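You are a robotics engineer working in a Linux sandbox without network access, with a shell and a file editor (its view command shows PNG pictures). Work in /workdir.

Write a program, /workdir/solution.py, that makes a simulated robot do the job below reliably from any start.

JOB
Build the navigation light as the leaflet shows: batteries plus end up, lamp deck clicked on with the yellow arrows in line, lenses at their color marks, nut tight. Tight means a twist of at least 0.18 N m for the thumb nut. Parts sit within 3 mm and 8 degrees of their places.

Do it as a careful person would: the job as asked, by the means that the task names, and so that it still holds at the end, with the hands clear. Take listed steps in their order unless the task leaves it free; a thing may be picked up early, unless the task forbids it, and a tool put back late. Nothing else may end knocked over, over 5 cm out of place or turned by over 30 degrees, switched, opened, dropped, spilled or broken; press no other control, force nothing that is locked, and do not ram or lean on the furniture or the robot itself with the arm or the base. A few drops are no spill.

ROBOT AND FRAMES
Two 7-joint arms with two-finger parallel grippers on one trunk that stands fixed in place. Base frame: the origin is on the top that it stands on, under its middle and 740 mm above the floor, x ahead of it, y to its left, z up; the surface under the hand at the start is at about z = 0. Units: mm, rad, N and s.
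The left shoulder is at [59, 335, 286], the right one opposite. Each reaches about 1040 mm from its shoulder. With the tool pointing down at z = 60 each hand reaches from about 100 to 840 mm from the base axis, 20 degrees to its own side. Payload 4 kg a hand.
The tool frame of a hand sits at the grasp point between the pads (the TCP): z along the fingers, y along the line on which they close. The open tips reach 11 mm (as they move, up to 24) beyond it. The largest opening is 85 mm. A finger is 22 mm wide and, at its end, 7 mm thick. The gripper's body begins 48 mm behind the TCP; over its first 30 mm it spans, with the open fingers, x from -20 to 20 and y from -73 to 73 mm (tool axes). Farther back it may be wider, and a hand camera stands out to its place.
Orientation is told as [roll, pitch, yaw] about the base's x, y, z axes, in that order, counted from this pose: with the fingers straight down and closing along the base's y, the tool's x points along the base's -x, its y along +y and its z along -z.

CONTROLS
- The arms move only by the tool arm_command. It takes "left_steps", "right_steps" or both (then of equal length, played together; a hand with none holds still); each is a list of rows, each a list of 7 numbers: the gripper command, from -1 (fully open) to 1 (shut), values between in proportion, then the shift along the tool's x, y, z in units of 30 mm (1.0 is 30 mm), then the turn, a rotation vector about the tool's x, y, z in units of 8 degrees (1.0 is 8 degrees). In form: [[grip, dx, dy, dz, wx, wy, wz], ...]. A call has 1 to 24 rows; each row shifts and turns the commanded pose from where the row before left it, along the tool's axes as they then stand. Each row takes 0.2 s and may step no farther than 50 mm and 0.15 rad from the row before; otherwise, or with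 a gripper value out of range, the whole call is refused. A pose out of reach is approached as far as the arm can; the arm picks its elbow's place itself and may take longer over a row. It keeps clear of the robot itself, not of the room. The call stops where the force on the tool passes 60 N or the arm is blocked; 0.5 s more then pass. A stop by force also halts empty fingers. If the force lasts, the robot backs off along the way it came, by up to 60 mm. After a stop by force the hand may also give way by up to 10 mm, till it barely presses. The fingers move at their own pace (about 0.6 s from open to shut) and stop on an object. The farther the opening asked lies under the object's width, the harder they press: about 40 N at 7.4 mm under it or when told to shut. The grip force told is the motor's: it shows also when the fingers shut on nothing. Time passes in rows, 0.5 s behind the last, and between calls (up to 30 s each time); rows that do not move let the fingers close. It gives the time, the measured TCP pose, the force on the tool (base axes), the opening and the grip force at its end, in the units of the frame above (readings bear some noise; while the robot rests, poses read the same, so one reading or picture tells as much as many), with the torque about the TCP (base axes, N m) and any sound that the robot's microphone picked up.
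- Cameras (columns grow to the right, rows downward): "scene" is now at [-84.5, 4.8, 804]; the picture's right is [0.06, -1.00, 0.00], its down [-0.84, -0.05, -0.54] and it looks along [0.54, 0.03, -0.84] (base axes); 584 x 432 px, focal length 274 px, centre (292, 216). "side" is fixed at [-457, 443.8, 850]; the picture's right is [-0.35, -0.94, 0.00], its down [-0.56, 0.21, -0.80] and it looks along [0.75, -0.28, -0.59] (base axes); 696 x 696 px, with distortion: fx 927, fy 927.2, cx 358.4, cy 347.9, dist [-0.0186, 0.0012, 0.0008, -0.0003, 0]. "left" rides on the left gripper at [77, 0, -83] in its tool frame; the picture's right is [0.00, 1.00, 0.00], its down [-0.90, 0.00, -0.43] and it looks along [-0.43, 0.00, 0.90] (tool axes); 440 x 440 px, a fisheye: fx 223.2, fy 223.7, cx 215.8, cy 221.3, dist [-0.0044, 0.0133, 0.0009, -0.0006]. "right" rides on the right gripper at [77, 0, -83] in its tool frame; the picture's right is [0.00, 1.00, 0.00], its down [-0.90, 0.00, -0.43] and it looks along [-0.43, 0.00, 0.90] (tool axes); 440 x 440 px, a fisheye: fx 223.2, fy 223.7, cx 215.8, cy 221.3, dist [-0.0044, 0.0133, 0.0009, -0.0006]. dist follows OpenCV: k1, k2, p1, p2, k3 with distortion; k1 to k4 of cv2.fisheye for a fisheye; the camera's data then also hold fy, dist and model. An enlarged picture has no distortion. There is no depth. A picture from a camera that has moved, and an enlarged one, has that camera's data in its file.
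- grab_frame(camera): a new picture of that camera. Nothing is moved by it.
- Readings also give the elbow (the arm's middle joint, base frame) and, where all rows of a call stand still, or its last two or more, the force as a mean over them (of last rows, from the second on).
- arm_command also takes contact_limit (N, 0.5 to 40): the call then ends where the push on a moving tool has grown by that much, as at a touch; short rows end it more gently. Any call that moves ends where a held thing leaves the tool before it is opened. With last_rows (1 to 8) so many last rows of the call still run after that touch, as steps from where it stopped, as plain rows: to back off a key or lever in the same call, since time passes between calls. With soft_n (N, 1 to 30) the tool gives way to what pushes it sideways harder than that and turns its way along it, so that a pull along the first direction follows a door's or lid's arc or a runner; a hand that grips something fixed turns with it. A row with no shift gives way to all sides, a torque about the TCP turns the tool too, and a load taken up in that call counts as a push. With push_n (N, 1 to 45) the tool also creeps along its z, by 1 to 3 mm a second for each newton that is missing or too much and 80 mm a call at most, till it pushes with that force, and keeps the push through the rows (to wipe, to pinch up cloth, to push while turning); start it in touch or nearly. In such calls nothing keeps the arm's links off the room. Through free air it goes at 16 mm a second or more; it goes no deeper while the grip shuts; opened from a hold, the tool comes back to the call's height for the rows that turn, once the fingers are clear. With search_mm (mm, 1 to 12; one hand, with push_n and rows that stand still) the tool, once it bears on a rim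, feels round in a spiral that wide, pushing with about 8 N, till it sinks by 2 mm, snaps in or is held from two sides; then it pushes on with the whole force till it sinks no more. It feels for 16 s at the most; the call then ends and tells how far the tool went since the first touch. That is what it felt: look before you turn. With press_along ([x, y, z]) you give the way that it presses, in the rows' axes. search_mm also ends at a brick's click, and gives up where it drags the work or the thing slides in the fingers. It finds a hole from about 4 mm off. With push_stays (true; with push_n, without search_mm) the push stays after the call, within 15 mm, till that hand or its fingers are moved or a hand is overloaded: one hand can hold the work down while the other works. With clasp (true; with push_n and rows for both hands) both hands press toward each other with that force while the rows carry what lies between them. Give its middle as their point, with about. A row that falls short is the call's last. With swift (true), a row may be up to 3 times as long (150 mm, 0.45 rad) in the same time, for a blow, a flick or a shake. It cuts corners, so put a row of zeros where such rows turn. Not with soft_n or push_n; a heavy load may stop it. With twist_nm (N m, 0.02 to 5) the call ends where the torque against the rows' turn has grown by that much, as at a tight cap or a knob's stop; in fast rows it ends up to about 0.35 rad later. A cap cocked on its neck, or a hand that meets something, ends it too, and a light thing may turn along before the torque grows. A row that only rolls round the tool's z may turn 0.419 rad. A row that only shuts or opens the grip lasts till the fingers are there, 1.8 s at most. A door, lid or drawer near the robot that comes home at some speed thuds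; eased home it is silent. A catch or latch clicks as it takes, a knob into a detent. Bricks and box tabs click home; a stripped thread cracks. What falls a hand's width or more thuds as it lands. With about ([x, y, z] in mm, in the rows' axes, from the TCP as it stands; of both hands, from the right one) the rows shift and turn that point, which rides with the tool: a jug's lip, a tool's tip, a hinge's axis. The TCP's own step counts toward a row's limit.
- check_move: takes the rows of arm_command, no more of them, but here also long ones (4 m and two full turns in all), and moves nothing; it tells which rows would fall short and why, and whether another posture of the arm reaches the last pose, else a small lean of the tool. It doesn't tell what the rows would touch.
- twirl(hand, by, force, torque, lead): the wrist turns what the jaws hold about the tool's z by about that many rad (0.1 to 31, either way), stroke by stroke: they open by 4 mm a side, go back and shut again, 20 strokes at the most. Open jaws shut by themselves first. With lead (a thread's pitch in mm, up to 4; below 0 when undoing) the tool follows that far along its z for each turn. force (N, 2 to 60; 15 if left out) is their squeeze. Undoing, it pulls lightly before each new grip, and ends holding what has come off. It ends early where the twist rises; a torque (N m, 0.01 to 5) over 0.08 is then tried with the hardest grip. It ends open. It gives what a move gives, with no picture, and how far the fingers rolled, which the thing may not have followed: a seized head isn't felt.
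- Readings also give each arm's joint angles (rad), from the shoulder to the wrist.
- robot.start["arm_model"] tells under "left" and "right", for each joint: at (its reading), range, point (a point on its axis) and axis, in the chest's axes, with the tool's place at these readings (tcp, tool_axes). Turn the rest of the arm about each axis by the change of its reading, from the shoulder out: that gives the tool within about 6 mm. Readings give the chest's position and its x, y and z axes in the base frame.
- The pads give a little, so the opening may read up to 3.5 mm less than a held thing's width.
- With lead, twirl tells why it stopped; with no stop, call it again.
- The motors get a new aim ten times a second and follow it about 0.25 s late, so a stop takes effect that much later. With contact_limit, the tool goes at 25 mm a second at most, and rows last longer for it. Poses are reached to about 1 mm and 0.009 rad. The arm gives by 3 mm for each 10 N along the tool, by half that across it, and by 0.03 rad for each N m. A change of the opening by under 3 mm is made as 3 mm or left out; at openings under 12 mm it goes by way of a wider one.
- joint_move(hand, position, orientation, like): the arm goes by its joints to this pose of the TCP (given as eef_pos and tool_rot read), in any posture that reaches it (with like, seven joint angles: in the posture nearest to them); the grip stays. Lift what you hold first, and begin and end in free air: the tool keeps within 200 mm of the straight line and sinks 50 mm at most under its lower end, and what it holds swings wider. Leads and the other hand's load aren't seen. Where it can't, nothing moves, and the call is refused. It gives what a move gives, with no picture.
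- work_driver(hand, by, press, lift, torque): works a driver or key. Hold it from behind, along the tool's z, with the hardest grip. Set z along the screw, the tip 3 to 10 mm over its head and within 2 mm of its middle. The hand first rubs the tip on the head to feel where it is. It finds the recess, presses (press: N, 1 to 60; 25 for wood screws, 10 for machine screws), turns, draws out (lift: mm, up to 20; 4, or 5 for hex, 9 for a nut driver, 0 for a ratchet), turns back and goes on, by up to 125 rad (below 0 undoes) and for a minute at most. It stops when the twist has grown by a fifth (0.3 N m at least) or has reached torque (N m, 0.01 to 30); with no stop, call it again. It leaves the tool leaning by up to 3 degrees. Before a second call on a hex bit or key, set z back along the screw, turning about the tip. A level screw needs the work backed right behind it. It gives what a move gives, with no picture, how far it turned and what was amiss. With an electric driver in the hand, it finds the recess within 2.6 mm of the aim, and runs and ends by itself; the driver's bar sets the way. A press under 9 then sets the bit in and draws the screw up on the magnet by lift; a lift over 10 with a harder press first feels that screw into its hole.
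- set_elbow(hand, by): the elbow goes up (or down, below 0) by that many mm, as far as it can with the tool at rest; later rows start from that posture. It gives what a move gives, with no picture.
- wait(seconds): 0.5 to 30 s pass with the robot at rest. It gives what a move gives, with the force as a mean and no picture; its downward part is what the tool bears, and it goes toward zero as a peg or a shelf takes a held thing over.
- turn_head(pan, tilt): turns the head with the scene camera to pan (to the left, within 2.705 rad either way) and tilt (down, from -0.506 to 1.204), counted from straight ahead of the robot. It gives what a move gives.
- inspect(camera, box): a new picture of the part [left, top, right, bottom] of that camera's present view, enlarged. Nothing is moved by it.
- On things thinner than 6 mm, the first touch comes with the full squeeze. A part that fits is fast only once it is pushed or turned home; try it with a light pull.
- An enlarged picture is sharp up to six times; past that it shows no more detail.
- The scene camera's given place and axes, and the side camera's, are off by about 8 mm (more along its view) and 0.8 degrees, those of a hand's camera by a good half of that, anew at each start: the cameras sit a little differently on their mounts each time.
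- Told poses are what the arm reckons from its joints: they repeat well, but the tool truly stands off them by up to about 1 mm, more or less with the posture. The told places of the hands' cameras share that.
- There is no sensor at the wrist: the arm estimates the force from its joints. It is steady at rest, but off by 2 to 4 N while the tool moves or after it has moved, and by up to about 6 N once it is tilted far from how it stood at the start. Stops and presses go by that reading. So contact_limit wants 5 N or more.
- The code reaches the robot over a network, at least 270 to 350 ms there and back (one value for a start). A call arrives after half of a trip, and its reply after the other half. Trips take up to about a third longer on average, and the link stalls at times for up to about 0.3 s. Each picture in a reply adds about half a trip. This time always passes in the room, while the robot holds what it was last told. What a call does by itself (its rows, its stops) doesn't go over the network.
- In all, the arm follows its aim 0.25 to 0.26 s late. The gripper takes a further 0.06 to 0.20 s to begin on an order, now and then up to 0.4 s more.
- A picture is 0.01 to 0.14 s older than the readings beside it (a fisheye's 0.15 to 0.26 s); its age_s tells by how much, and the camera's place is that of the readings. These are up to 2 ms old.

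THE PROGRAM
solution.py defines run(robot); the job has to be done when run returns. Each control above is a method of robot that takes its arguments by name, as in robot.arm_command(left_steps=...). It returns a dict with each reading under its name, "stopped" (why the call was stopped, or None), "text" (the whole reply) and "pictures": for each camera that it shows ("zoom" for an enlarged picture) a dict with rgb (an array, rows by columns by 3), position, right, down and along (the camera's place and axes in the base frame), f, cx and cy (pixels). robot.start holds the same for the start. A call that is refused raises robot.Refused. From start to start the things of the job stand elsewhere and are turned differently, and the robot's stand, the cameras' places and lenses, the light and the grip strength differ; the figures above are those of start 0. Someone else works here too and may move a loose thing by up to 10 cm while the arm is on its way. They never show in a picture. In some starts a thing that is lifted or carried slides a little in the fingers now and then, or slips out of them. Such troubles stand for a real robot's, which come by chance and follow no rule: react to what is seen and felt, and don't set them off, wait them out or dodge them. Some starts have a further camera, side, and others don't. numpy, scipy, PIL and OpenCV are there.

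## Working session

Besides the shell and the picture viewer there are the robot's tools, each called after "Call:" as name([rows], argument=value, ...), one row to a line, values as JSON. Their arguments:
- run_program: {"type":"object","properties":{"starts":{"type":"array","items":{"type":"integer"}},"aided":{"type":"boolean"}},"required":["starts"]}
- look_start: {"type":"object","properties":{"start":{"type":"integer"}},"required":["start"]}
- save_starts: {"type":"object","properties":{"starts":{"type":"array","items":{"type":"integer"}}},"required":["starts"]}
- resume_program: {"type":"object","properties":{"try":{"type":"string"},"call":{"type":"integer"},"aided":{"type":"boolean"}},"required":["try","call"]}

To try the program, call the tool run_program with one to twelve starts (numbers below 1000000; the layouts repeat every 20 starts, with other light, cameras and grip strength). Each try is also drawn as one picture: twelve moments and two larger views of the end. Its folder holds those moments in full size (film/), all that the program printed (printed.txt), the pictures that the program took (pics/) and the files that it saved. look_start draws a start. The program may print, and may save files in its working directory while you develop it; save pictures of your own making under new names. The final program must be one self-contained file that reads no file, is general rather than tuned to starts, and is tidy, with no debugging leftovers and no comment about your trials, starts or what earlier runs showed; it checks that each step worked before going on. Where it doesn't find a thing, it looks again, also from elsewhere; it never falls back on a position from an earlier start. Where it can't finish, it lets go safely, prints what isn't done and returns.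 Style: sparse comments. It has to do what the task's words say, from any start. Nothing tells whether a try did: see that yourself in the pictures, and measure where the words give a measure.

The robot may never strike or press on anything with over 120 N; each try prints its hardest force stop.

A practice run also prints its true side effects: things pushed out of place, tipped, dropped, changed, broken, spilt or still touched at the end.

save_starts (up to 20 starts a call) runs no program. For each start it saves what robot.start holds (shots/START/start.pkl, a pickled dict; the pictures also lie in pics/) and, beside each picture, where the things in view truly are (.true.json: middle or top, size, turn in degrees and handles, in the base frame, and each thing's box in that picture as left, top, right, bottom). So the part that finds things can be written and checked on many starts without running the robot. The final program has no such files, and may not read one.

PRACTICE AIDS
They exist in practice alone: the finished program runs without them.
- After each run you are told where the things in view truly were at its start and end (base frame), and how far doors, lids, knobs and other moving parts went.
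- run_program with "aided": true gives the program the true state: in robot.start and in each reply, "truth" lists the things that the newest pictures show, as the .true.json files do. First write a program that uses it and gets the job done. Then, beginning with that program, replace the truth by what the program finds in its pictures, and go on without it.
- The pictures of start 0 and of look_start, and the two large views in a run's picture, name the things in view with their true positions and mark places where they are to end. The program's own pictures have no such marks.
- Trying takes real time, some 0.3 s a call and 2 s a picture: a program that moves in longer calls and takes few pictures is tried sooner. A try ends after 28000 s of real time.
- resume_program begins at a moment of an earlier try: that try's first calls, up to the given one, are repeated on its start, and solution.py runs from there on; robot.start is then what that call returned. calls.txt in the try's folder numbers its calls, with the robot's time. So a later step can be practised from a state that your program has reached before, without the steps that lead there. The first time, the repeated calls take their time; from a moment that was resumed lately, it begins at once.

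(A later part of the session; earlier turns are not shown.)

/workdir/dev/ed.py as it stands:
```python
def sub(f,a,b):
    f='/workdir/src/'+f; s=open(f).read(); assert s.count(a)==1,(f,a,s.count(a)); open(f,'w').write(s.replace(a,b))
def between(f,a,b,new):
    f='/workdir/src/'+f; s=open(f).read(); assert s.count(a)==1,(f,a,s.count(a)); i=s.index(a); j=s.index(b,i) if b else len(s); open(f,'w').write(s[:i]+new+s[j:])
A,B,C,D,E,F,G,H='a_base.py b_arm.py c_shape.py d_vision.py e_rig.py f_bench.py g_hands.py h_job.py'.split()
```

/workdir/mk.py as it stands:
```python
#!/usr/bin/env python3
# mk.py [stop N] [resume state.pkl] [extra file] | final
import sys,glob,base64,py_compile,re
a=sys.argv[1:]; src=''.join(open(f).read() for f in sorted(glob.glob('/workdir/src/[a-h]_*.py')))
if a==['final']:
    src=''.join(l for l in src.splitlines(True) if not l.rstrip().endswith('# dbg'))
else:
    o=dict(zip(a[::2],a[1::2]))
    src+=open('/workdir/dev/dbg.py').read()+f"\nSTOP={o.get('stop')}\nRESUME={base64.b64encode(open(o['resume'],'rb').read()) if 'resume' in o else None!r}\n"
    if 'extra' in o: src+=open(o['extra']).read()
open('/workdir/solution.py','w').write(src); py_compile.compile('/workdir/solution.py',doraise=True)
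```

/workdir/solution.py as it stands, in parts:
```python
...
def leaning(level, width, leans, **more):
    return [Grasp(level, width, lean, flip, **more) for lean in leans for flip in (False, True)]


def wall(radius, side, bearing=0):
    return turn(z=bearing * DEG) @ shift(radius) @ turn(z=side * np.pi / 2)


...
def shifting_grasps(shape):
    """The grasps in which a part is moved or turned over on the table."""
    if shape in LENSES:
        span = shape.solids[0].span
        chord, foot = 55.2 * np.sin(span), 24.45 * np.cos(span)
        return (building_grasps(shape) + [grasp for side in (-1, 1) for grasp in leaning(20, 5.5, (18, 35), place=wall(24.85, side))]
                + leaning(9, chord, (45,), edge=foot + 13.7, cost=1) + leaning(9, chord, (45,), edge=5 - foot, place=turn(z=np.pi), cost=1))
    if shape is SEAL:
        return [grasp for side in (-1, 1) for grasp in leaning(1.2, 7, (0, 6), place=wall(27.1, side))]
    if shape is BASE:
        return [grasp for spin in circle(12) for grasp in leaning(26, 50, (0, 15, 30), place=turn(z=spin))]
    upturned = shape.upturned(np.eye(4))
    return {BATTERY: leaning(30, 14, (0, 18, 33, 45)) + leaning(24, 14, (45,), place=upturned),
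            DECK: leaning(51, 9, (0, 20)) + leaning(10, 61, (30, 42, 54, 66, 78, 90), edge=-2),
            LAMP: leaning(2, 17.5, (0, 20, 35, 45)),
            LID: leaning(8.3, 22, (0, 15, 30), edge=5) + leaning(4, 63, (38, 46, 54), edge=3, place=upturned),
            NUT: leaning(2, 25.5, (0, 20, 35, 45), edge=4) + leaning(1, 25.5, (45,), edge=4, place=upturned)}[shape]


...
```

```bash
cd /workdir; n=$(grep -n "thumb nut height" runs/032_start25/log.txt | head -1 | cut -d: -f1); tail -n +$((n-6)) runs/032_start25/log.txt | cut -c1-230
```

```text
  #412 [777.7] arm_c l {'contact_limit': 9} p[211.3, -102.0, 168.9] r[-0.004, 0.009, 1.822] F[0.4, 0.8, -2.3] Tz0.06 w25.9/47.0  
  #413 [778.8] arm_c l  p[211.2, -101.8, 175.5] r[-0.004, 0.01, 1.822] F[-0.4, 0.5, -3.6] Tz-0.01 w25.9/46.6  
  #414 [780.3] arm_c l {'contact_limit': 9} p[211.3, -101.5, 169.8] r[-0.004, 0.009, 1.822] F[0.6, 0.2, -2.5] Tz0.05 w25.9/46.8  
  #415 [781.3] arm_c l  p[209.8, -102.9, 175.2] r[-0.004, 0.01, 1.822] F[0.2, 1.3, -1.6] Tz-0.07 w25.9/46.2  
  #416 [782.7] arm_c l {'contact_limit': 9} p[210.1, -102.3, 169.3] r[-0.004, 0.01, 1.822] F[-0.1, 0.7, -1.7] Tz0.0 w25.9/47.4  
  #417 [784.3] arm_c l {'contact_limit': 7} p[210.0, -102.4, 164.7] r[-0.004, 0.009, 1.822] F[-1.0, 2.4, -1.7] Tz0.1 w25.9/47.2 STOP:stopped in row 4 (left hand): the force on the tool changed by as much as was asked; the commande
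   thumb nut height 11.4 off [-0.62 -0.57]
  #418 [786.0] arm_c l {'push_n': 10} p[211.1, -102.2, 158.4] r[-0.004, 0.01, 1.822] F[1.9, 4.6, 3.9] Tz0.16 w25.2/47.1  
   thumb nut height 5.1 off [ 0.49 -0.4 ]
  #419 [821.2] twirl l {'by': np.float64(8.686290787593983), 'lead': 1.0, 'force': 15, 'torque': 0.25} p[210.9, -100.5, 156.7] r[-0.016, -0.003, -0.588] F[-1.3, 1.8, -0.1] Tz0.08 w37.9/0.1  fingers rolled: 8.692 | strokes: 4
  #420 [866.3] twirl l {'by': np.float64(8.686290787593983), 'lead': 1.0, 'force': 15, 'torque': 0.25} p[210.7, -100.1, 155.8] r[-0.03, 0.007, 0.155] F[1.3, 1.1, -0.9] Tz0.12 w37.9/0.1  fingers rolled: 8.692 | strokes: 4
  #421 [911.8] twirl l {'by': np.float64(8.686290787593983), 'lead': 1.0, 'force': 15, 'torque': 0.25} p[210.5, -100.3, 154.7] r[-0.015, 0.021, 0.894] F[0.9, 2.0, -0.4] Tz0.07 w37.9/0.0  fingers rolled: 8.692 | strokes: 5
  #422 [912.8] arm_c l  p[210.5, -100.2, 154.6] r[-0.015, 0.021, 0.894] F[1.0, 2.0, -0.4] Tz0.07 w37.9/0.1  
  #423 [915.3] arm_c l  p[210.6, -100.5, 155.4] r[0.03, 0.001, 2.993] F[0.7, 1.2, -2.9] Tz0.03 w37.9/0.1  
   measure base 0.88 (210.5 -102.8 -0.0|y-164.7 t0.0) was (211.1 -102.3 -0.0|y-176.1 t0.0) TRUE d[ 0.1 -2.3 46.2] y92.0 t0
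  #425 [918.4] arm_c l  p[211.1, -102.6, 153.7] r[0.002, -0.002, 2.889] F[-0.9, 0.7, -0.6] Tz-0.07 w37.9/0.0  
  #426 [919.9] arm_c l  p[211.3, -102.2, 154.3] r[0.0, -0.002, 2.891] F[-0.6, 2.8, -1.0] Tz-0.08 w25.7/47.1  
  #427 [921.6] arm_c l {'push_n': 16} p[211.6, -102.1, 153.6] r[0.002, -0.002, 2.891] F[-1.4, 7.8, 15.4] Tz-0.07 w25.7/46.4  
  #428 [929.9] arm_c l {'push_n': 16, 'twist_nm': 0.38} p[210.1, -102.5, 152.7] r[-0.004, 0.005, 0.592] F[-1.0, 8.7, 16.0] Tz0.02 w25.2/46.8  
   stroke 2.3 [('base', [211.0, -101.0, 22.0], 92.0), (' nut', [211.0, -101.0, 133.0], -99.0)]
  #429 [931.6] arm_c l  p[210.0, -102.5, 152.7] r[-0.004, 0.005, 0.594] F[1.1, 1.5, -2.7] Tz-0.06 w37.9/0.0  
  #430 [935.0] arm_c l  p[210.8, -102.3, 143.5] r[0.005, -0.001, -2.838] F[0.7, 1.2, -0.5] Tz0.1 w37.9/0.0  
   measure base 0.89 (211.0 -103.8 -0.0|y-138.1 t0.0) was (210.5 -102.8 -0.0|y-164.7 t0.0) TRUE d[-0.5 -1.8 46.2] y92.0 t0
  #432 [937.7] arm_c l  p[211.7, -104.4, 153.9] r[-0.003, 0.0, -2.945] F[-1.2, 2.5, -2.8] Tz-0.01 w37.9/0.1  
  #433 [939.2] arm_c l  p[211.3, -103.0, 153.9] r[-0.007, 0.0, -2.943] F[-0.3, 5.2, -1.8] Tz0.0 w25.7/46.3  
  #434 [940.9] arm_c l {'push_n': 16} p[211.5, -102.8, 153.2] r[-0.005, -0.002, -2.943] F[-3.2, 10.7, 17.2] Tz0.03 w25.2/47.2  
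  #435 [946.3] arm_c l {'push_n': 16, 'twist_nm': 0.38} p[210.9, -103.2, 151.9] r[0.003, -0.003, 1.045] F[-1.7, 8.3, 15.5] Tz0.15 w25.2/46.7  
   stroke 2.3 [('base', [211.0, -102.0, 22.0], 92.0), (' nut', [211.0, -102.0, 133.0], 134.0)]
  #436 [948.0] arm_c l  p[210.8, -103.1, 151.8] r[0.004, -0.005, 1.044] F[1.4, 1.1, -1.2] Tz0.15 w37.9/0.1  
  #437 [951.0] arm_c l  p[211.3, -103.7, 144.0] r[0.0, -0.002, -2.779] F[0.0, 1.2, -1.2] Tz0.06 w37.9/0.0  
   measure base 0.90 (210.8 -104.6 -0.0|y-135.4 t0.0) was (211.0 -103.8 -0.0|y-138.1 t0.0) TRUE d[ 0.  -1.8 46.2] y92.0 t0
  #439 [953.8] arm_c l  p[210.9, -104.9, 153.4] r[-0.002, -0.002, -2.878] F[-1.6, 2.2, -0.3] Tz0.04 w37.9/0.1  
  #440 [955.3] arm_c l  p[210.6, -104.3, 153.9] r[-0.003, -0.002, -2.878] F[-0.9, 2.4, -0.1] Tz0.08 w25.9/47.0  
  #441 [957.0] arm_c l {'push_n': 16} p[210.6, -103.3, 153.3] r[-0.002, -0.004, -2.876] F[-3.2, 7.4, 16.5] Tz0.11 w25.9/47.1  
  #442 [962.4] arm_c l {'push_n': 16, 'twist_nm': 0.38} p[211.8, -102.7, 152.4] r[0.0, -0.005, 1.105] F[-1.9, 9.6, 18.0] Tz0.12 w25.9/46.8  
   stroke 2.3 [('base', [212.0, -102.0, 22.0], 92.0), (' nut', [212.0, -102.0, 132.0], 2.0)]
  #443 [964.1] arm_c l  p[211.9, -102.6, 152.3] r[0.0, -0.005, 1.105] F[0.2, 0.9, 0.1] Tz0.16 w38.9/0.0  
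  #444 [967.1] arm_c l  p[210.7, -105.2, 145.4] r[0.0, 0.002, -2.751] F[0.5, 1.4, -1.0] Tz0.02 w38.9/0.0  
   measure base 0.89 (211.6 -105.3 -0.0|y-136.3 t0.0) was (210.8 -104.6 -0.0|y-135.4 t0.0) TRUE d[-1.2 -2.6 46.2] y92.0 t0
  #446 [969.9] arm_c l  p[212.1, -105.1, 152.7] r[0.0, 0.002, -2.852] F[0.3, 2.2, -1.5] Tz0.02 w38.9/0.1  
  #447 [971.4] arm_c l  p[211.5, -104.4, 152.6] r[-0.001, 0.002, -2.85] F[-0.9, 3.8, -0.9] Tz-0.01 w25.2/46.8  
  #448 [973.1] arm_c l {'push_n': 16} p[211.5, -103.9, 152.3] r[0.0, 0.0, -2.85] F[-3.6, 9.1, 16.3] Tz0.0 w25.2/47.0  
  #449 [979.7] arm_c l {'push_n': 16, 'twist_nm': 0.38} p[212.3, -103.5, 151.7] r[0.0, -0.004, 1.13] F[-3.7, 8.9, 15.7] Tz0.09 w25.2/47.1  
   stroke 2.3 [('base', [212.0, -103.0, 22.0], 91.0), (' nut', [212.0, -103.0, 132.0], -130.0)]
  #450 [981.8] arm_c l  p[212.2, -103.4, 151.7] r[-0.002, -0.004, 1.13] F[-0.4, 2.2, -1.0] Tz0.02 w37.9/0.0  
  #451 [984.8] arm_c l  p[211.7, -104.7, 144.0] r[0.0, 0.0, -2.723] F[-0.1, 1.5, -1.0] Tz-0.03 w37.9/0.0  
   measure base 0.91 (211.7 -105.5 -0.0|y-133.7 t0.0) was (211.6 -105.3 -0.0|y-136.3 t0.0) TRUE d[-0.4 -2.3 46.2] y91.0 t0
  #453 [987.7] arm_c l  p[211.4, -106.1, 153.6] r[-0.002, 0.0, -2.829] F[-0.3, 2.1, -1.7] Tz0.05 w37.9/0.1  
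  #454 [989.4] arm_c l  p[211.1, -105.6, 153.0] r[-0.004, 0.0, -2.827] F[-1.5, 4.1, -1.4] Tz0.06 w25.9/47.1  
  #455 [991.1] arm_c l {'push_n': 16} p[211.2, -104.8, 152.6] r[-0.002, -0.004, -2.827] F[-5.0, 8.3, 17.6] Tz0.13 w25.9/47.1  
  #456 [996.6] arm_c l {'push_n': 16, 'twist_nm': 0.38} p[214.2, -104.9, 152.1] r[0.0, -0.004, 1.161] F[1.9, 9.0, 14.0] Tz0.17 w25.9/46.6  
   stroke 2.3 [('base', [214.0, -104.0, 22.0], 89.0), (' nut', [214.0, -105.0, 132.0], 99.0)]
  #457 [998.7] arm_c l  p[214.6, -103.8, 151.9] r[-0.002, 0.0, 1.157] F[0.6, 1.0, -1.1] Tz0.13 w38.9/0.1  
  #458 [1001.7] arm_c l  p[211.5, -106.0, 144.0] r[-0.002, 0.0, -2.705] F[1.5, 3.5, 0.3] Tz0.12 w38.9/0.1  
   measure base 0.87 (214.0 -106.4 0.0|y-126.7 t0.0) was (211.7 -105.5 -0.0|y-133.7 t0.0) TRUE d[-2.3 -1.5 46.2] y89.0 t0
  #460 [1004.7] arm_c l  p[214.4, -106.4, 153.7] r[-0.002, 0.0, -2.805] F[1.9, 1.3, -1.1] Tz0.0 w38.9/0.0  
  #461 [1006.3] arm_c l  p[214.3, -105.6, 153.4] r[-0.005, 0.0, -2.803] F[0.7, 3.5, -1.1] Tz-0.04 w25.7/46.8  
  #462 [1008.0] arm_c l {'push_n': 16} p[214.5, -105.1, 153.0] r[-0.005, -0.002, -2.801] F[-1.8, 8.8, 16.4] Tz0.01 w25.7/46.5  
  #463 [1013.4] arm_c l {'push_n': 16, 'twist_nm': 0.38} p[217.2, -106.1, 152.2] r[0.0, 0.004, 2.04] F[-1.5, 2.4, -0.8] Tz0.13 w25.2/46.7 STOP:stopped in row 15 (left hand): the torque grew by the amount asked; the commanded pose 
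   stroke 1.44 [('base', [217.0, -105.0, 22.0], 85.0), (' nut', [217.0, -105.0, 131.0], 15.0)]
  #464 [1015.0] arm_c l  p[217.2, -106.1, 152.2] r[0.0, 0.004, 2.04] F[-1.2, 1.6, -1.0] Tz0.08 w38.4/0.1  
  #465 [1017.4] arm_c l  p[217.5, -105.7, 152.4] r[0.004, 0.0, -2.545] F[-0.6, 0.2, -0.5] Tz0.2 w38.4/0.0  
   measure base 0.83 (216.8 -107.8 -0.0|y-117.0 t0.0) was (214.0 -106.4 0.0|y-126.7 t0.0) TRUE d[-3.  -1.4 46.3] y85.0 t0
  #467 [1020.1] arm_c l  p[217.1, -108.7, 154.0] r[0.0, 0.005, -2.642] F[0.9, 1.2, -1.3] Tz0.04 w38.4/0.1  
  #468 [1021.4] arm_c l  p[216.4, -107.7, 154.1] r[-0.002, 0.003, -2.642] F[-0.5, 3.0, -0.8] Tz0.1 w25.2/47.0  
  #469 [1023.1] arm_c l {'push_n': 16} p[216.2, -107.2, 153.8] r[-0.002, 0.002, -2.641] F[-3.1, 8.4, 15.6] Tz0.11 w25.2/46.2  
  #470 [1025.1] arm_c l {'push_n': 16, 'twist_nm': 0.38} p[218.0, -107.2, 152.9] r[-0.003, 0.003, -2.902] F[0.0, 2.9, -2.5] Tz-0.12 w25.7/46.2 STOP:stopped in row 4 (left hand): the torque grew by the amount asked; the commanded p
   stroke 0.26 [('base', [220.0, -106.0, 22.0], 83.0), (' nut', [220.0, -106.0, 131.0], 3.0)]
  #471 [1026.5] arm_c l  p[218.2, -107.4, 152.9] r[-0.003, 0.003, -2.902] F[0.1, 2.3, -2.6] Tz-0.05 w38.4/0.1  
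  #472 [1028.0] arm_c l  p[218.0, -107.6, 153.0] r[0.0, 0.005, -2.333] F[0.3, 3.2, -0.8] Tz0.14 w38.4/0.1  
   measure base 0.80 (219.1 -108.6 -0.0|y-114.2 t0.0) was (216.8 -107.8 -0.0|y-117.0 t0.0) TRUE d[-3.2 -1.8 46.2] y83.0 t0
  #474 [1030.8] arm_c l  p[219.4, -109.0, 153.4] r[0.0, 0.005, -2.429] F[0.2, 0.8, -1.8] Tz0.06 w38.4/0.0  
  #475 [1032.2] arm_c l  p[219.2, -108.6, 153.6] r[-0.002, 0.005, -2.427] F[-0.7, 2.5, -0.3] Tz0.02 w25.7/46.8  
  #476 [1033.9] arm_c l {'push_n': 16} p[218.7, -108.1, 153.2] r[-0.004, 0.003, -2.426] F[-3.4, 8.3, 17.1] Tz0.13 w25.7/46.7  
  #477 [1038.9] arm_c l {'push_n': 16, 'twist_nm': 0.38} p[222.5, -109.6, 142.8] r[0.002, 0.009, 2.548] F[0.1, 2.3, -1.0] Tz0.11 w25.2/46.5 STOP:stopped in row 14 (left hand): the torque grew by the amount asked; the commanded pos
   stroke 1.31 [('base', [226.0, -111.0, 22.0], 69.0), (' nut', [226.0, -111.0, 131.0], -14.0)]
  #478 [1040.4] arm_c l  p[222.5, -109.6, 142.7] r[0.002, 0.009, 2.548] F[0.6, 1.4, -0.1] Tz0.16 w38.9/0.0  
  #479 [1042.4] arm_c l  p[222.8, -110.0, 143.1] r[0.011, 0.007, -2.499] F[-0.2, 0.4, -1.0] Tz0.12 w38.9/0.0  
   measure base 0.76 (225.4 -113.5 -0.0|y-118.2 t0.0) was (219.1 -108.6 -0.0|y-114.2 t0.0) TRUE d[-6.9  2.4 46.2] y69.0 t0
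  #481 [1047.6] arm_c l  p[225.5, -113.7, 153.6] r[-0.003, 0.005, -2.595] F[0.3, 1.3, -0.8] Tz0.08 w38.9/0.2  
  #482 [1049.2] arm_c l  p[225.2, -113.2, 153.8] r[-0.005, 0.005, -2.595] F[-1.3, 2.7, -0.7] Tz0.07 w25.2/46.4  
  #483 [1050.9] arm_c l {'push_n': 16} p[225.0, -113.1, 153.5] r[-0.003, 0.004, -2.594] F[-3.0, 8.8, 16.6] Tz0.13 w25.2/46.4  
  #484 [1052.3] arm_c l {'push_n': 16, 'twist_nm': 0.38} p[227.7, -113.2, 151.9] r[-0.002, 0.009, -2.768] F[-1.6, 2.0, -1.9] Tz0.0 w25.2/46.8 STOP:stopped in row 4 (left hand): the torque grew by the amount asked; the commanded po
   stroke 0.17 [('base', [230.0, -111.0, 22.0], 65.0), (' nut', [230.0, -111.0, 131.0], -20.0)]
  #485 [1053.7] arm_c l  p[228.4, -113.5, 152.5] r[-0.002, 0.009, -2.767] F[-1.0, 1.3, -1.9] Tz0.07 w38.4/0.0  
  #486 [1055.0] arm_c l  p[227.7, -113.7, 152.9] r[0.002, 0.007, -2.313] F[-0.6, 1.4, -0.9] Tz0.03 w38.4/0.1  
   measure base 0.73 (229.6 -114.5 -0.0|y-105.9 t0.0) was (225.4 -113.5 -0.0|y-118.2 t0.0) TRUE d[-4.6 -2.5 46.2] y65.0 t0
  #488 [1057.6] arm_c l  p[230.4, -115.0, 154.7] r[0.002, -0.005, -2.412] F[0.9, 2.8, -0.8] Tz0.02 w38.4/0.0  
  #489 [1058.9] arm_c l  p[230.0, -114.3, 154.6] r[0.0, -0.005, -2.41] F[-1.1, 4.4, -0.8] Tz0.02 w25.9/46.7  
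  #490 [1060.6] arm_c l {'push_n': 16} p[229.5, -113.6, 154.0] r[0.0, -0.007, -2.41] F[-3.8, 8.7, 15.7] Tz-0.01 w25.9/46.7  
  #491 [1062.8] arm_c l {'push_n': 16, 'twist_nm': 0.38} p[230.6, -113.9, 151.1] r[0.0, -0.002, -2.77] F[-2.4, 2.6, -0.8] Tz-0.08 w25.2/46.6 STOP:stopped in row 5 (left hand): the torque grew by the amount asked; the commanded pos
   stroke 0.36 [('base', [233.0, -112.0, 22.0], 63.0), (' nut', [233.0, -112.0, 131.0], -23.0)]
  #492 [1064.1] arm_c l  p[230.7, -114.0, 151.1] r[0.0, -0.002, -2.77] F[-1.0, 2.3, -1.1] Tz0.0 w37.9/0.1  
  #493 [1065.3] arm_c l  p[230.6, -113.6, 151.6] r[0.003, -0.004, -2.312] F[-1.1, 1.8, -0.1] Tz0.07 w37.9/0.0  
   measure base 0.91 (232.7 -114.7 -0.0|y152.4 t0.0) was (229.6 -114.5 -0.0|y-105.9 t0.0) TRUE d[-3.4 -2.5 46.2] y63.0 t0
  #495 [1068.2] arm_c l  p[233.1, -114.2, 153.6] r[0.002, -0.003, -2.41] F[-0.4, 2.4, -1.3] Tz-0.06 w37.9/0.0  
  #496 [1069.7] arm_c l  p[232.1, -113.7, 153.2] r[0.002, -0.003, -2.409] F[-2.2, 4.1, -1.1] Tz0.01 w25.9/46.9  
  #497 [1071.4] arm_c l {'push_n': 16} p[232.2, -113.9, 153.2] r[0.0, -0.005, -2.409] F[-4.9, 7.5, 16.6] Tz0.08 w25.9/47.2  
  #498 [1074.0] arm_c l {'push_n': 16, 'twist_nm': 0.38} p[235.5, -114.6, 148.7] r[0.006, -0.002, -2.908] F[0.2, 1.1, -1.0] Tz-0.04 w25.2/46.5 STOP:stopped in row 7 (left hand): the torque grew by the amount asked; the commanded p
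   stroke 0.5 [('base', [237.0, -113.0, 22.0], 58.0), (' nut', [237.0, -113.0, 131.0], -28.0)]
  #499 [1075.3] arm_c l  p[235.6, -114.6, 148.8] r[0.006, 0.0, -2.908] F[0.7, 1.8, -1.5] Tz0.09 w39.1/0.1  
  #500 [1077.2] arm_c l  p[235.0, -113.5, 209.6] r[0.007, -0.002, -2.908] F[0.6, 0.0, -0.2] Tz-0.02 w39.1/0.1  
   measure base 0.88 (236.9 -115.7 -0.0|y160.7 t0.0) was (232.7 -114.7 -0.0|y152.4 t0.0) TRUE d[-4.3 -1.7 46.2] y58.0 t0
   confirm thumb nut q0.77 (-0.0 -0.3 0.4|y0.0 t0.1) TRUE d[ 0.  -2.4  0.9] y-28.0 t0
STATE 502 12
  #503 [1085.1] joint l  p[510.8, 329.0, 644.0] r[0.667, 0.462, -2.089] F[-0.2, -0.4, -1.3] Tz0.17 w39.1/0.0  
END 1085.1 1497
```

```bash
cd /workdir; python dev/sum.py 032 | cut -c1-420
```

```text
== 032_start20 END 986.9 1360 
  #108 pick battery left False cost 0.97 tool (745.8 -21.5 55.2|y160.0 t18.0) goal (340.0 0.0 0.0|y0.0 t0.0)
  #185 pick lamp deck left False cost 2.11 tool (211.7 98.2 30.8|y47.0 t60.5) goal (355.0 0.0 0.0|y0.0 t0.0)
  #251 pick white lens left False cost 1.15 tool (618.7 -158.0 45.2|y-23.0 t18.0) goal (323.3 9.7 0.0|y-30.0 t0.0)
  #305 pick red lens left False cost 1.72 tool (737.5 -104.0 44.3|y-11.0 t35.0) goal (329.3 18.6 0.0|y-60.0 t0.0)
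  #316 SETBACK the fingers missed the red lens
  #316 pick red lens left False cost 1.68 tool (743.5 -111.5 44.3|y-10.8 t35.0) goal (340.0 21.5 0.0|y-90.0 t0.0)
  #347 red lens FEEL at 3.6
  #396 thumb nut FEEL at 10.5
  seal ['q0.87 z36.4 t14.6', 'q0.87 z36.6 t14.0', 'q0.88 z25.2 t3.8', 'snap@-1.5'] 
  nut h10.5 h5.9 2.3(110,72) 2.3(110,-62) 2.3(110,167) 1.61(112,73) 0.09(112,73) 0.28(113,73) 0.3(114,72) 
  conf .99 .00 .81 .56 .78 .42 .73 .59 .68 .76 .78 
  low []
== 032_start23 END 882.1 1193 
  #133 pick seal ring right True cost 2.70 tool (193.5 373.0 26.5|y170.0 t0.0) goal (147.8 124.0 24.2|y98.7 t0.0)
  #143 SETBACK the fingers missed the seal ring
  #145 search seal ring [198.57 397.11   4.  ]
  #177 pick lamp deck left False cost 4.65 tool (171.1 -76.4 37.1|y73.5 t39.2) goal (220.0 -105.0 0.0|y0.0 t0.0)
  seal ['q0.89 z25.1 t1.8', 'snap@-2.2'] 
  nut h6.3 h6.3 2.3(-6,99) 2.3(-6,-31) 1.69(-4,-104) 0.1(0,-103) 0.28(1,-111) 0.26(2,-110) 
  conf .91 .84 .79 .69 .73 .51 .72 .73 .60 .83 .79 
  low ['#145 seal ring 0.00']
== 032_start25 END 1085.1 1497 
  #45 search thumb nut None
  #189 stopped in row 3 (left hand): the held thing left the tool; the commanded pose is now the measured one 
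  #189 pick lamp deck left False cost 3.57 tool (175.1 -231.2 39.7|y-104.7 t29.7) goal (397.2 180.0 10.4|y0.0 t20.0)
  #216 stopped in row 4 (left hand): the held thing left the tool; the commanded pose is now the measured one 
  #216 SETBACK the lamp deck slipped out of the hand
  #216 search lamp deck [399.79 176.78  54.3 ]
  #217 pick lamp deck left False cost 4.14 tool (401.9 268.5 42.6|y-98.2 t10.5) goal (399.6 171.1 10.4|y30.0 t20.0)
  #257 pick lamp ring right True cost 2.52 tool (310.2 -378.2 31.0|y-100.0 t0.0) goal (210.4 -100.8 81.2|y-177.0 t0.0)
  #326 green lens FEEL at 4.5
  #329 pick red lens right True cost 3.87 tool (118.7 47.6 48.0|y-130.4 t0.0) goal (212.1 -99.3 74.6|y-121.6 t0.0)
  #352 pick lid left True cost 2.60 tool (204.2 -368.5 32.3|y-100.0 t0.0) goal (212.3 -98.9 107.8|y153.1 t0.0)
  #378 pick thumb nut left False cost 1.89 tool (227.7 -481.1 26.3|y-100.0 t35.0) goal (355.0 180.0 0.0|y0.0 t0.0)
  seal ['q0.99 z33.6 t9.2', 'q0.94 z24.7 t2.1', 'snap@-2.5'] 
  nut h11.4 h5.1 2.3(92,-99) 2.3(92,134) 2.3(92,2) 2.3(91,-130) 2.3(89,99) 1.44(85,15) 0.26(83,3) 1.31(69,-14) 0.17(65,-20) 0.36(63,-23) 0.5(58,-28) 
  conf .88 .85 .85 .83 .80 .42 .76 .67 .63 .80 .77 
  low []
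== 032_start30 END 854.6 1156 
  #166 pick lamp deck right False cost 2.60 tool (275.7 25.7 34.1|y6.7 t49.6) goal (250.0 30.0 0.0|y0.0 t0.0)
  #218 SETBACK the fingers missed the lamp ring
  #219 search lamp ring [322.12 195.07  10.1 ]
  #329 lid FEEL at 24.2
  seal ['q0.93 z34.0 t9.1', 'q0.93 z24.6 t0.8', 'snap@-0.3'] 
  nut h6.1 h6.1 2.29(-66,-82) 2.3(-66,147) 0.97(-65,93) 0.1(-63,89) 0.18(-61,89) 
  conf .92 .99 .79 .59 .76 .41 .81 .68 .65 .80 .77 
  low ['#171 lamp deck 0.51', '#219 lamp ring 0.00', '#224 lamp ring 0.56', '#321 base 0.54']
== 032_start32 END 931.3 1239 
  #94 battery FEEL at 5.3
  #188 pick lamp deck left False cost 2.01 tool (299.7 -177.8 30.8|y53.3 t58.5) goal (220.0 -120.0 0.0|y0.0 t0.0)
  seal ['q0.87 z37.1 t16.4', 'q0.90 z24.5 t0.9', 'snap@-1.2'] 
  nut h10.5 h6.4 2.3(-113,-95) 2.3(-113,142) 1.43(-112,81) 0.45(-114,68) 0.38(-111,70) 0.06(-109,70) 
  conf .98 .95 .78 .88 .75 .40 .81 .63 .62 .82 .78 
  low ['#341 base 0.49', '#344 base 0.48', '#347 base 0.52']
== 032_start34 END 934.8 1304 
  #45 search red lens None
  #183 pick lamp deck right False cost 3.25 tool (295.7 -41.1 37.4|y-175.7 t34.5) goal (310.0 -30.0 0.0|y0.0 t0.0)
  #272 pick green lens left True cost 4.44 tool (294.5 390.5 48.0|y-154.4 t0.0) goal (215.6 107.0 74.6|y39.5 t0.0)
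  #293 pick red lens left False cost 3.13 tool (214.6 491.7 30.7|y160.4 t45.0) goal (276.4 -25.7 0.0|y30.0 t0.0)
  seal ['q0.85 z34.7 t10.0', 'q0.95 z25.2 t2.8', 'snap@0.1'] 
  nut h5.7 h5.6 2.29(-12,-170) 2.3(-12,52) 2.3(-12,-79) 2.29(-12,150) 1.35(-12,70) 0.15(-10,65) 0.04(-9,66) 0.08(-7,66) 
  conf .86 .94 .80 .84 .75 .44 .76 .49 .70 .76 .73 
  low []
```

```bash
cd /workdir; for s in "23 #134" "30 #209"; do set -- $s; n=$(grep -n "^  $2 " runs/032_start$1/log.txt | head -1 | cut -d: -f1); tail -n +$((n-2)) runs/032_start$1/log.txt | head -32 | cut -c1-230; echo; done
```

```text
tail: invalid number of lines: ‘+-2’
tail: invalid number of lines: ‘+-2’
```

```bash
cd /workdir; n=$(grep -n "^  #306 " runs/032_start20/log.txt | head -1 | cut -d: -f1); tail -n +$((n-2)) runs/032_start20/log.txt | head -50 | cut -c1-230; cat src/c_shape.py
```

```text
# ---------------------------------------------------------------- shapes

def chord(eye, rays, x, y, radius):
    """Where rays enter and leave an upright cylinder."""
    offset = eye[:2] - (x, y)
    square = np.maximum((rays[:, :2] ** 2).sum(1), 1e-12)
    middle = -(rays[:, :2] @ offset) / square
    spread = middle ** 2 - (offset @ offset - radius ** 2) / square
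    half = np.where(spread > 0, np.sqrt(np.abs(spread)), -1.0)
    return middle - half, middle + half


class Solid:
    """A flat figure drawn out along z: a convex polygon, or a disc or sector with round bores."""

    def __init__(self, colour, low, high, radius=0.0, bore=0.0, at=(0, 0), span=0.0, corners=(), holes=()):
        self.colour, self.low, self.high = COLOURS.index(colour), low, high
        self.radius, self.at, self.span = radius, np.array(at, float), span or np.pi
        self.bores = list(holes) + ([(*at, bore)] if bore else [])
        self.planes = [(UP, high), (-UP, -low)]
        self.corners = np.array(corners, float).reshape(-1, 2)
        sides = list(zip(self.corners, np.roll(self.corners, -1, 0)))
        if span:
            ends = polar(1, np.array([-span, span]))
            sides = [(bore * ends[0], radius * ends[0]), (radius * ends[1], bore * ends[1])]
            self.corners = np.vstack(sides)
        points, tangents = [], []
        for a, b in sides:
            normal = np.array([b[1] - a[1], a[0] - b[0], 0])
            self.planes.append((normal, normal[:2] @ a))
            points.append(a + spaced(np.linalg.norm(b - a))[:, None] * (b - a))
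            tangents.append(np.tile(unit(b - a), (len(points[-1]), 1)))
        for x, y, r in self.bores + ([(*at, radius)] if radius else []):
            angles = (2 * spaced(2 * self.span * r + 15) - 1) * self.span
            points.append(polar(r, angles) + (x, y))
            tangents.append(polar(1, angles + np.pi / 2))
        self.loop = np.c_[np.vstack(points), np.vstack(tangents)]
        self.hull = np.vstack([np.insert(self.loop[:, :2], 2, z, axis=1) for z in (low, high)])
        self.mark = high - low < 0.3

    def depth(self, eye, rays):
        near, far = np.zeros(len(rays)), np.full(len(rays), np.inf)
        for normal, offset in self.planes:
            slope = rays @ normal + 1e-12
            crossing = (offset - eye @ normal) / slope
            near = np.where(slope < 0, np.maximum(near, crossing), near)
            far = np.where(slope > 0, np.minimum(far, crossing), far)
        if self.radius:
            enter, leave = chord(eye, rays, *self.at, self.radius)
            near, far = np.maximum(near, enter), np.minimum(far, leave)
        for bore in self.bores:
            enter, leave = chord(eye, rays, *bore)
            near = np.where((near > enter) & (near < leave), leave, near)
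        return np.where(near < far, near, np.inf)

    def edges(self, eye):
        """Rows of a point and its tangent, on the rims and on the outline as seen from eye."""
        levels = (self.high, self.low) if self.high - self.low > 1 else (self.high,)
        rows = [np.insert(self.loop, [2, 4], [z, 0], axis=1) for z in levels]
        posts, toward = list(self.corners), eye[:2] - self.at
        if 0 < self.radius < np.linalg.norm(toward):
            angles = heading(toward) + np.array([-1, 1]) * np.arccos(self.radius / np.linalg.norm(toward))
            posts += list(self.at + polar(self.radius, angles[np.abs(wrap(angles)) <= self.span]))
        if self.high - self.low > 3:
            rows += [[(*post, z, 0, 0, 1) for z in self.low + spaced(self.high - self.low) * (self.high - self.low)]
                     for post in posts]
        return np.vstack(rows)


class Placed:
    """A solid at a pose within a larger shape."""

    def __init__(self, solid, pose):
        self.solid, self.pose, self.back = solid, pose, inverse(pose)
        self.colour, self.mark, self.hull = solid.colour, solid.mark, apply(pose, solid.hull)

    def depth(self, eye, rays):
        return self.solid.depth(apply(self.back, eye), rays @ self.pose[:3, :3])

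    def edges(self, eye):
        rows = self.solid.edges(apply(self.back, eye))
        return np.c_[apply(self.pose, rows[:, :3]), rows[:, 3:] @ self.pose[:3, :3].T]


def spaced(length):
    count = int(length / 2.5) + 1
    return (np.arange(count) + 0.5) / count


def box(x0, x1, y0, y1):
    return [(x0, y0), (x1, y0), (x1, y1), (x0, y1)]


def cast(bodies, eye, rays):
    """Depth and colour of what each ray meets first, among bodies of (solids, pose)."""
    nearest, colour = np.full(len(rays), np.inf), np.zeros(len(rays), int)
    for solids, pose in bodies:
        local_eye, local_rays = (eye - pose[:3, 3]) @ pose[:3, :3], rays @ pose[:3, :3]
        for solid in solids:
            depth = solid.depth(local_eye, local_rays)
            colour[depth < nearest] = solid.colour
            nearest = np.minimum(nearest, depth)
    return nearest, colour


def finger_solids(opening):
    tip, half = tip_reach(opening), opening / 2
    solids = [Solid("hand", -130, -46, corners=box(-21, 21, -66, 66))]
    for side in (-1, 1):
        for width, inner, outer, low, high in ((11.6, -0.2, 7.6, tip - 39, tip + 0.6), (10.6, 5, 13.5, tip - 48, tip - 5.5),
                                               (20, 1, 34, -60, tip - 41)):
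            solids.append(Solid("hand", low, high, corners=box(-width, width, *sorted(side * (half + np.array([inner, outer]))))))
    return solids


def ring(radius, levels, count, size, span=0.0):
    angles = np.linspace(-span, span, count) if span else circle(count)
    return [(*polar(radius, angle), z, size) for z in levels for angle in angles]


class Shape:
    """A kind of part, with z along its axis. Its rests are the poses in which it stays on the table."""

    def __init__(self, name, solids, balls, key, area, pitches, turns=1, count=1, ease=1.0, pieces=()):
        self.name, self.solids, self.key, self.area = name, solids, key, area
        self.turns, self.count, self.ease, self.pieces = turns, count, ease, pieces
        self.balls = np.array(balls, float)
        self.hull = np.vstack([solid.hull for solid in solids])
        self.centre = (self.hull.min(0) + self.hull.max(0)) / 2
        self.size = np.linalg.norm(self.hull - self.centre, axis=1).max()
        self.rests = [self.resting(turn(y=pitch * DEG)) for pitch in pitches]

    def shown(self, pose):
        """Its solids; without the painted marks when it lies on its side, where its roll isn't known."""
        return [solid for solid in self.solids if pose[2, 2] > 0.5 or not solid.mark]

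    def resting(self, pose):
        """The pose moved so that the part's middle is over the origin and the part is on the table."""
        lowest = apply(pose, self.hull)[:, 2].min() if pose[2, 2] < 1 else 0
        return shift(*-apply(pose, self.centre)[:2], -lowest) @ pose

    def upturned(self, pose):
        return pose @ shift(z=2 * self.centre[2]) @ turn(x=np.pi)

    def placed_balls(self, pose):
        return np.c_[apply(pose, self.balls[:, :3]), self.balls[:, 3]]

    def joined(self, pieces):
        """This shape with further shapes on it, given with their poses."""
        solids = self.solids + [Placed(solid, pose) for shape, pose in pieces for solid in shape.solids]
        balls = np.vstack([self.balls] + [shape.placed_balls(pose) for shape, pose in pieces])
        return Shape(self.name, solids, balls, self.key, (1500, 15000), [0], self.turns, pieces=[shape for shape, _ in pieces])


def lens_shape(colour, span):
    return Shape(colour + " lens", [Solid(colour, 0, 35.8, 27.6, 24.45, span=span)], ring(26, (6, 18, 30), 5, 7, span - 0.15),
                 colour, (70, 2600), (0, 90, -90), turns=24, ease=0.9 if colour == "white" else 1.1)


HOLES = polar(13.8, circle(4) + np.pi / 4)
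BASE = Shape("base", [Solid("dark", 0.5, 10, 49.9), Solid("dark", 15.8, 24.2, 30.5),
                      Solid("dark", 24.2, 44, 25.1, holes=[(*hole, 7.5) for hole in HOLES]),
                      Solid("yellow", 12.7, 12.9, corners=[(34.3, -7.2), (47.2, 0), (34.3, 7.2)])],
             ring(40, [3], 12, 12) + ring(15, [33], 6, 13), "dark", (2600, 13000), [0], turns=36)
BATTERY = Shape("battery", [Solid("blue", 0, 33.1, 7), Solid("yellow", 33.1, 47.5, 7), Solid("steel", 47.5, 48.5, 6.9),
                            Solid("steel", 49.1, 50, 2.5)],
                ring(0, (6, 19, 31, 44), 1, 8), "cell", (50, 1100), (0, 90, 180), count=4, ease=1.2)
SEAL = Shape("seal ring", [Solid("orange", 0, 8, 30.45, 25.6)], ring(28, [4], 16, 6), "orange", (250, 2400), [0])
DECK = Shape("lamp deck", [Solid("dark", 0, 41.7, 30.4, 26.3), Solid("dark", 41.7, 48, 31.5, 28.4),
                           Solid("dark", 42, 42.9, 28), Solid("mirror", 48.7, 49.6, 22.2),
                           Solid("steel", 49.6, 78, 4.5), Solid("steel", 78, 104, 3),
                           Solid("yellow", 49.6, 49.8, corners=[(9, -7.2), (22.4, 0), (9, 7.2)]),
                           Solid("red", 49.6, 49.8, 4.2, at=polar(16, 0.982)),
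                           Solid("green", 49.6, 49.8, 4.2, at=polar(16, -0.982))],
             ring(20, (11, 37), 8, 14) + ring(0, (58, 71, 84, 97), 1, 7), "dark", (1200, 5500), (0, 88.5), turns=24)
LAMP = Shape("lamp ring", [Solid("led", 0.5, 19.7, 9, 4.9)], ring(0, [10], 1, 13), "led", (90, 750), (0, 90), ease=0.85)
LENSES = [lens_shape("white", 64.1 * DEG), lens_shape("green", 52.6 * DEG), lens_shape("red", 52.6 * DEG)]
LID = Shape("lid", [Solid("dark", 0, 5.5, 31.6), Solid("dark", 7.6, 16.4, 11.05, 3.5)],
            ring(23, [4], 8, 11) + ring(0, [8], 1, 13), "dark", (1300, 4800), (0, 180))
NUT = Shape("thumb nut", [Solid("yellow", 5.1, 13.5, 12.8), Solid("yellow", 3.7, 15, 12, 3.3), Solid("yellow", 0, 3.7, 7.4, 3.3)],
            ring(0, [8], 1, 15), "yellow", (200, 1000), (0, 180, 90))
BLOCK = Shape("cell block", [Solid("wood", 0, 18, corners=box(-80, 80, -22, 22), holes=[(x, 0, 7.5) for x in (-57, -19, 19, 57)])],
              [(x, y, 7, 15) for x in np.linspace(-69, 69, 7) for y in (-11, 11)], "wood", (2500, 12000), [0], turns=24)
LEAFLET = [Solid("white", -210, 210, corners=[(0, 0), (-135, 265), (-193, 0)])]
TRUNK = [Solid("hand", 0, 60, 48), Solid("hand", 60, 120, corners=box(-80, 70, -26, 26)),
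         Solid("hand", 0, 330, 45, at=(60, 335)), Solid("hand", 0, 330, 45, at=(60, -335))]
SHAPES = [BLOCK, BASE, DECK, LID, SEAL, *LENSES, BATTERY, NUT, LAMP]tail: invalid number of lines: ‘+-2’
```

```bash
cd /workdir; cat > dev/seg.sh <<'X'
#!/bin/bash
# seg.sh RUN FROM TO
awk -v a=$2 -v b=$3 '/^  #/{n=substr($1,2)+0} n>=a && n<=b' /workdir/runs/$1/log.txt | cut -c1-${4:-220}
X
chmod +x dev/seg.sh; dev/seg.sh 032_start23 135 152; echo; dev/seg.sh 032_start30 210 228; echo; dev/seg.sh 032_start20 306 324
```

```text
  #136 [226.7] joint r  p[193.1, 372.8, 111.3] r[0.0, -0.002, 2.965] F[0.4, 0.5, -0.7] Tz0.04 w21.6/0.1  
  #137 [228.2] arm_c r  p[193.2, 372.7, 111.9] r[0.0, -0.003, 2.963] F[0.3, 0.3, -0.7] Tz0.0 w25.6/0.0  
   measure seal ring 0.90 (198.6 397.1 -0.0|y0.0 t0.0) was (198.2 399.7 0.0|y0.0 t0.0) TRUE d[1.2 0.7 0. ] y-7.0 t0
  #139 [230.2] arm_c r  p[193.5, 370.9, 59.2] r[-0.001, 0.005, 2.972] F[-0.5, -0.1, 1.8] Tz-0.05 w25.6/0.0  
  #140 [232.4] arm_c r {'contact_limit': 9} p[194.6, 369.7, 26.2] r[0.0, 0.005, 2.972] F[0.4, -1.8, -0.8] Tz0.12 w25.6/0.0  
  #141 [233.8] arm_c r  p[194.8, 369.7, 26.5] r[-0.001, 0.005, 2.972] F[0.3, -1.7, -1.0] Tz0.12 w0.0/39.3  
  #142 [235.2] arm_c r  p[194.8, 369.7, 26.4] r[0.0, 0.005, 2.972] F[0.3, -1.7, -0.9] Tz0.11 w24.8/0.1  
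  #143 [236.6] arm_c r  p[194.7, 370.2, 111.5] r[-0.002, 0.007, 2.972] F[0.1, 0.2, -0.4] Tz0.02 w24.8/0.1  
SETBACK the fingers missed the seal ring
pick seal ring right True cost 1.44 tool (193.9 370.4 26.5|y170.0 t0.0) goal (147.8 124.0 24.2|y98.7 t0.0)
  #144 [239.5] joint r  p[194.0, 370.4, 112.6] r[-0.002, 0.0, 2.967] F[-0.1, 0.5, 1.2] Tz-0.06 w24.8/0.0  
  #145 [240.6] arm_c r  p[194.0, 370.2, 111.8] r[0.0, 0.0, 2.967] F[-0.1, 0.2, 1.2] Tz-0.04 w24.8/0.1  
   measure seal ring 0.00 (198.2 397.0 -0.0|y-100.0 t0.0) was (198.6 397.1 -0.0|y-100.0 t0.0) TRUE d[-23.4  93.1  -0. ] y-11.0 t0
search seal ring [198.57 397.11   4.  ]
  #147 [244.4] joint r  p[560.9, 15.0, 435.5] r[-0.393, 0.007, 2.279] F[-1.4, -2.2, -0.1] Tz-0.01 w24.8/0.1  
  #148 [247.1] joint r  p[510.6, -328.8, 643.4] r[-0.792, 0.01, 1.583] F[0.4, -2.6, -0.4] Tz0.15 w24.8/0.1  
  #149 [250.4] joint l  p[263.4, 405.6, 310.3] r[0.0, 0.002, -1.047] F[0.2, 1.0, 1.0] Tz0.01 w85.1/0.0  
  #150 [252.1] joint l  p[193.2, 405.9, 249.9] r[0.002, 0.002, -1.047] F[1.5, -1.5, 0.3] Tz0.05 w85.1/0.1  
   seen seal ring 0.83 (222.5 303.5 0.0|y0.0 t0.0) was None
pick seal ring right True cost 1.34 tool (248.0 312.8 26.5|y110.0 t0.0) goal (147.8 124.0 24.2|y98.7 t0.0)
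  #152 [254.5] joint l  p[263.5, 405.6, 309.2] r[-0.002, 0.004, -1.049] F[-0.1, -0.9, 0.0] Tz-0.03 w85.1/0.1  

  #210 [368.2] joint r  p[334.3, -151.9, 219.8] r[-0.007, 0.009, -1.693] F[-1.3, -0.5, 0.0] Tz0.04 w15.8/0.0  
  #211 [371.3] joint r  p[326.2, 197.7, 115.3] r[-0.004, -0.002, -1.398] F[-0.6, 1.3, 0.5] Tz0.04 w15.8/0.0  
  #212 [372.8] arm_c r  p[326.5, 197.5, 115.6] r[-0.004, -0.002, -1.398] F[-0.7, 1.1, 0.3] Tz0.08 w36.0/0.0  
   measure lamp ring 0.66 (322.1 195.1 0.0|y0.0 t0.0) was (326.8 197.1 -0.0|y0.0 t0.0) TRUE d[3.8 1.1 0.1] y-115.0 t0
  #214 [374.8] arm_c r  p[323.0, 195.1, 63.7] r[0.005, 0.003, -1.398] F[0.2, -0.5, -0.7] Tz0.21 w36.0/0.1  
  #215 [377.0] arm_c r {'contact_limit': 9} p[322.0, 194.6, 31.9] r[0.005, 0.003, -1.398] F[-0.3, 0.5, 1.1] Tz0.13 w36.0/0.1  
  #216 [378.4] arm_c r  p[322.0, 194.7, 32.1] r[0.005, 0.003, -1.398] F[-0.2, 0.6, 1.1] Tz0.14 w0.0/35.1  
  #217 [379.8] arm_c r  p[322.0, 194.7, 32.0] r[0.005, 0.003, -1.398] F[-0.3, 0.6, 1.0] Tz0.14 w36.0/0.0  
  #218 [381.2] arm_c r  p[321.8, 194.2, 116.7] r[0.005, 0.005, -1.398] F[0.1, 0.5, -1.6] Tz0.15 w36.0/0.0  
SETBACK the fingers missed the lamp ring
pick lamp ring right True cost 0.32 tool (322.1 195.1 31.0|y-80.0 t0.0) goal (263.1 -151.9 81.2|y22.2 t0.0)
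  #219 [382.3] arm_c r  p[323.1, 194.1, 116.6] r[0.005, 0.003, -1.398] F[0.1, 0.4, -0.7] Tz0.13 w36.0/0.1  
   measure lamp ring 0.00 (322.0 194.7 0.0|y-80.0 t0.0) was (322.1 195.1 0.0|y-80.0 t0.0) TRUE d[-51.9  32.1   0.1] y-116.0 t0
search lamp ring [322.12 195.07  10.1 ]
  #221 [384.9] joint r  p[317.0, 203.4, 250.6] r[0.004, 0.002, -1.052] F[-0.2, 0.7, 0.1] Tz0.0 w36.0/0.2  
   seen lamp ring 0.66 (374.1 161.4 0.0|y-0.0 t0.0) was None
pick lamp ring right True cost 1.97 tool (374.1 161.4 31.0|y-100.0 t0.0) goal (263.1 -151.9 81.2|y22.2 t0.0)
  #223 [388.4] joint r  p[374.1, 161.1, 115.3] r[0.0, -0.001, -1.747] F[-1.0, 1.3, 1.8] Tz0.08 w36.0/0.1  
  #224 [389.4] arm_c r  p[374.2, 161.3, 115.8] r[0.0, -0.001, -1.747] F[-1.0, 1.3, 1.8] Tz0.08 w36.0/0.1  
   measure lamp ring 0.56 (373.5 161.9 0.0|y-0.0 t0.0) was (374.1 161.4 0.0|y-0.0 t0.0) TRUE d[ 0.1 -1.6  0.1] y-116.0 t0
  #226 [391.4] arm_c r  p[373.8, 162.4, 64.4] r[0.0, -0.001, -1.747] F[0.4, 1.2, 0.6] Tz-0.09 w36.0/0.0  
  #227 [393.7] arm_c r {'contact_limit': 9} p[373.6, 161.5, 31.1] r[0.0, -0.001, -1.747] F[-0.3, 1.4, 1.5] Tz0.12 w36.0/0.1  
  #228 [395.0] arm_c r  p[373.6, 161.7, 31.4] r[0.0, -0.001, -1.747] F[-0.2, 1.8, 2.0] Tz0.14 w18.0/43.7  

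  #308 [552.9] joint l  p[689.8, -94.8, 174.0] r[0.002, -0.611, -0.194] F[0.4, 0.1, -0.5] Tz-0.05 w13.0/0.0  
  #309 [554.3] joint l  p[689.4, -95.0, 114.1] r[0.002, -0.611, -0.194] F[0.6, 1.5, 0.6] Tz-0.13 w13.0/0.1  
  #310 [555.7] arm_c l  p[689.9, -94.7, 114.0] r[0.0, -0.609, -0.192] F[0.6, 1.9, 0.1] Tz-0.12 w24.1/0.0  
   measure red lens 1.05 (761.0 -89.5 0.0|y-100.8 t0.0) was (755.0 -82.1 -0.0|y-101.0 t0.0) TRUE d[-4.1  7.8 -0.1] y-101.0 t0
  #312 [558.2] arm_c l  p[726.0, -107.5, 69.9] r[0.0, -0.609, -0.192] F[0.9, 2.0, 1.7] Tz-0.07 w24.1/0.0  
  #313 [560.5] arm_c l {'contact_limit': 9} p[744.0, -111.4, 43.7] r[0.0, -0.609, -0.192] F[0.3, 1.6, 0.4] Tz-0.14 w24.1/0.1  
  #314 [562.1] arm_c l  p[743.6, -111.9, 43.9] r[0.0, -0.611, -0.183] F[-0.5, 1.4, 1.4] Tz-0.13 w7.9/40.9  
  #315 [563.5] arm_c l  p[743.5, -111.7, 43.7] r[0.0, -0.611, -0.185] F[-0.5, 1.9, 0.9] Tz-0.14 w23.8/0.0  
  #316 [565.2] arm_c l  p[695.5, -103.2, 113.8] r[0.0, -0.611, -0.185] F[0.5, 0.9, 0.7] Tz-0.15 w23.8/0.1  
SETBACK the fingers missed the red lens
pick red lens left False cost 1.68 tool (743.5 -111.5 44.3|y-10.8 t35.0) goal (340.0 21.5 0.0|y-90.0 t0.0)
  #317 [566.6] arm_c l  p[695.4, -101.7, 112.9] r[0.0, -0.611, -0.183] F[0.0, 0.8, 1.2] Tz-0.13 w23.8/0.0  
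   measure red lens 0.74 (755.9 -88.2 0.0|y-96.4 t0.0) was (761.0 -89.5 0.0|y-100.8 t0.0) TRUE d[ 3.  -0.6 -0.1] y-90.0 t0
  #319 [568.8] arm_c l  p[722.1, -109.5, 70.2] r[0.0, -0.608, -0.112] F[1.2, 0.4, 0.1] Tz-0.11 w23.8/0.0  
  #320 [571.1] arm_c l {'contact_limit': 9} p[740.7, -110.7, 43.4] r[0.002, -0.606, -0.114] F[0.4, 1.1, 1.3] Tz-0.09 w23.8/0.0  
  #321 [572.7] arm_c l  p[740.8, -110.6, 43.3] r[0.0, -0.608, -0.114] F[0.5, 1.2, 1.4] Tz-0.1 w7.6/40.6  
  #322 [574.5] arm_c l  p[740.6, -111.0, 115.3] r[0.0, -0.606, -0.112] F[0.1, 0.2, 1.4] Tz-0.14 w7.6/40.8  
  #323 [579.8] joint l  p[327.5, -3.7, 115.6] r[0.004, -0.604, -0.002] F[0.6, 2.2, -0.2] Tz-0.28 w7.6/40.6  
   grip red lens q0.33 [0.2 -0.6 -0.0|-0.0 -0.1 0.0] TRUE d[-1.2 -1.2 -0.8] y-74.0 t2
   grip red lens q0.39 [-2.2 -0.8 3.6|-0.0 -10.7 -5.2] 
   grip red lens q0.39 [0.9 -1.0 1.7|-1.2 -22.8 -6.1] 
   grip red lens q0.54 [4.3 -0.3 -0.3|0.6 -8.7 4.5] 
   grip red lens q0.49 [3.0 -0.4 -1.9|-0.0 -2.2 2.7] 
   grip red lens q0.47 [2.2 -0.3 -4.7|-0.3 9.5 2.6] 
   grip red lens q0.44 [0.5 -0.4 -2.0|-0.6 27.6 3.1] 
   grip red lens q0.43 [-0.6 -1.2 7.0|-1.1 -24.3 -5.3] 
   grip red lens q0.42 [1.7 -0.5 4.8|0.2 -13.8 1.9] 
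   grip red lens q0.44 [1.1 -0.5 3.3|-0.0 -7.4 1.8] 
   grip red lens q0.37 [-0.3 -0.4 7.3|-0.3 16.4 2.8] 
   grip red lens q0.38 [-1.1 -0.3 7.3|-0.5 15.8 2.3] 
```

```bash
cd /workdir/dev; python - <<'X'
from ed import *
sub(G,"leaning(20, 5.5, (18, 35), place=wall(24.85, side))","leaning(20, 7, (18, 35), place=wall(24.4, side))")
X
cd ..; ./mk.py; python -c "import ast;ast.parse(open('solution.py').read())"
```

```text
(no output)
```

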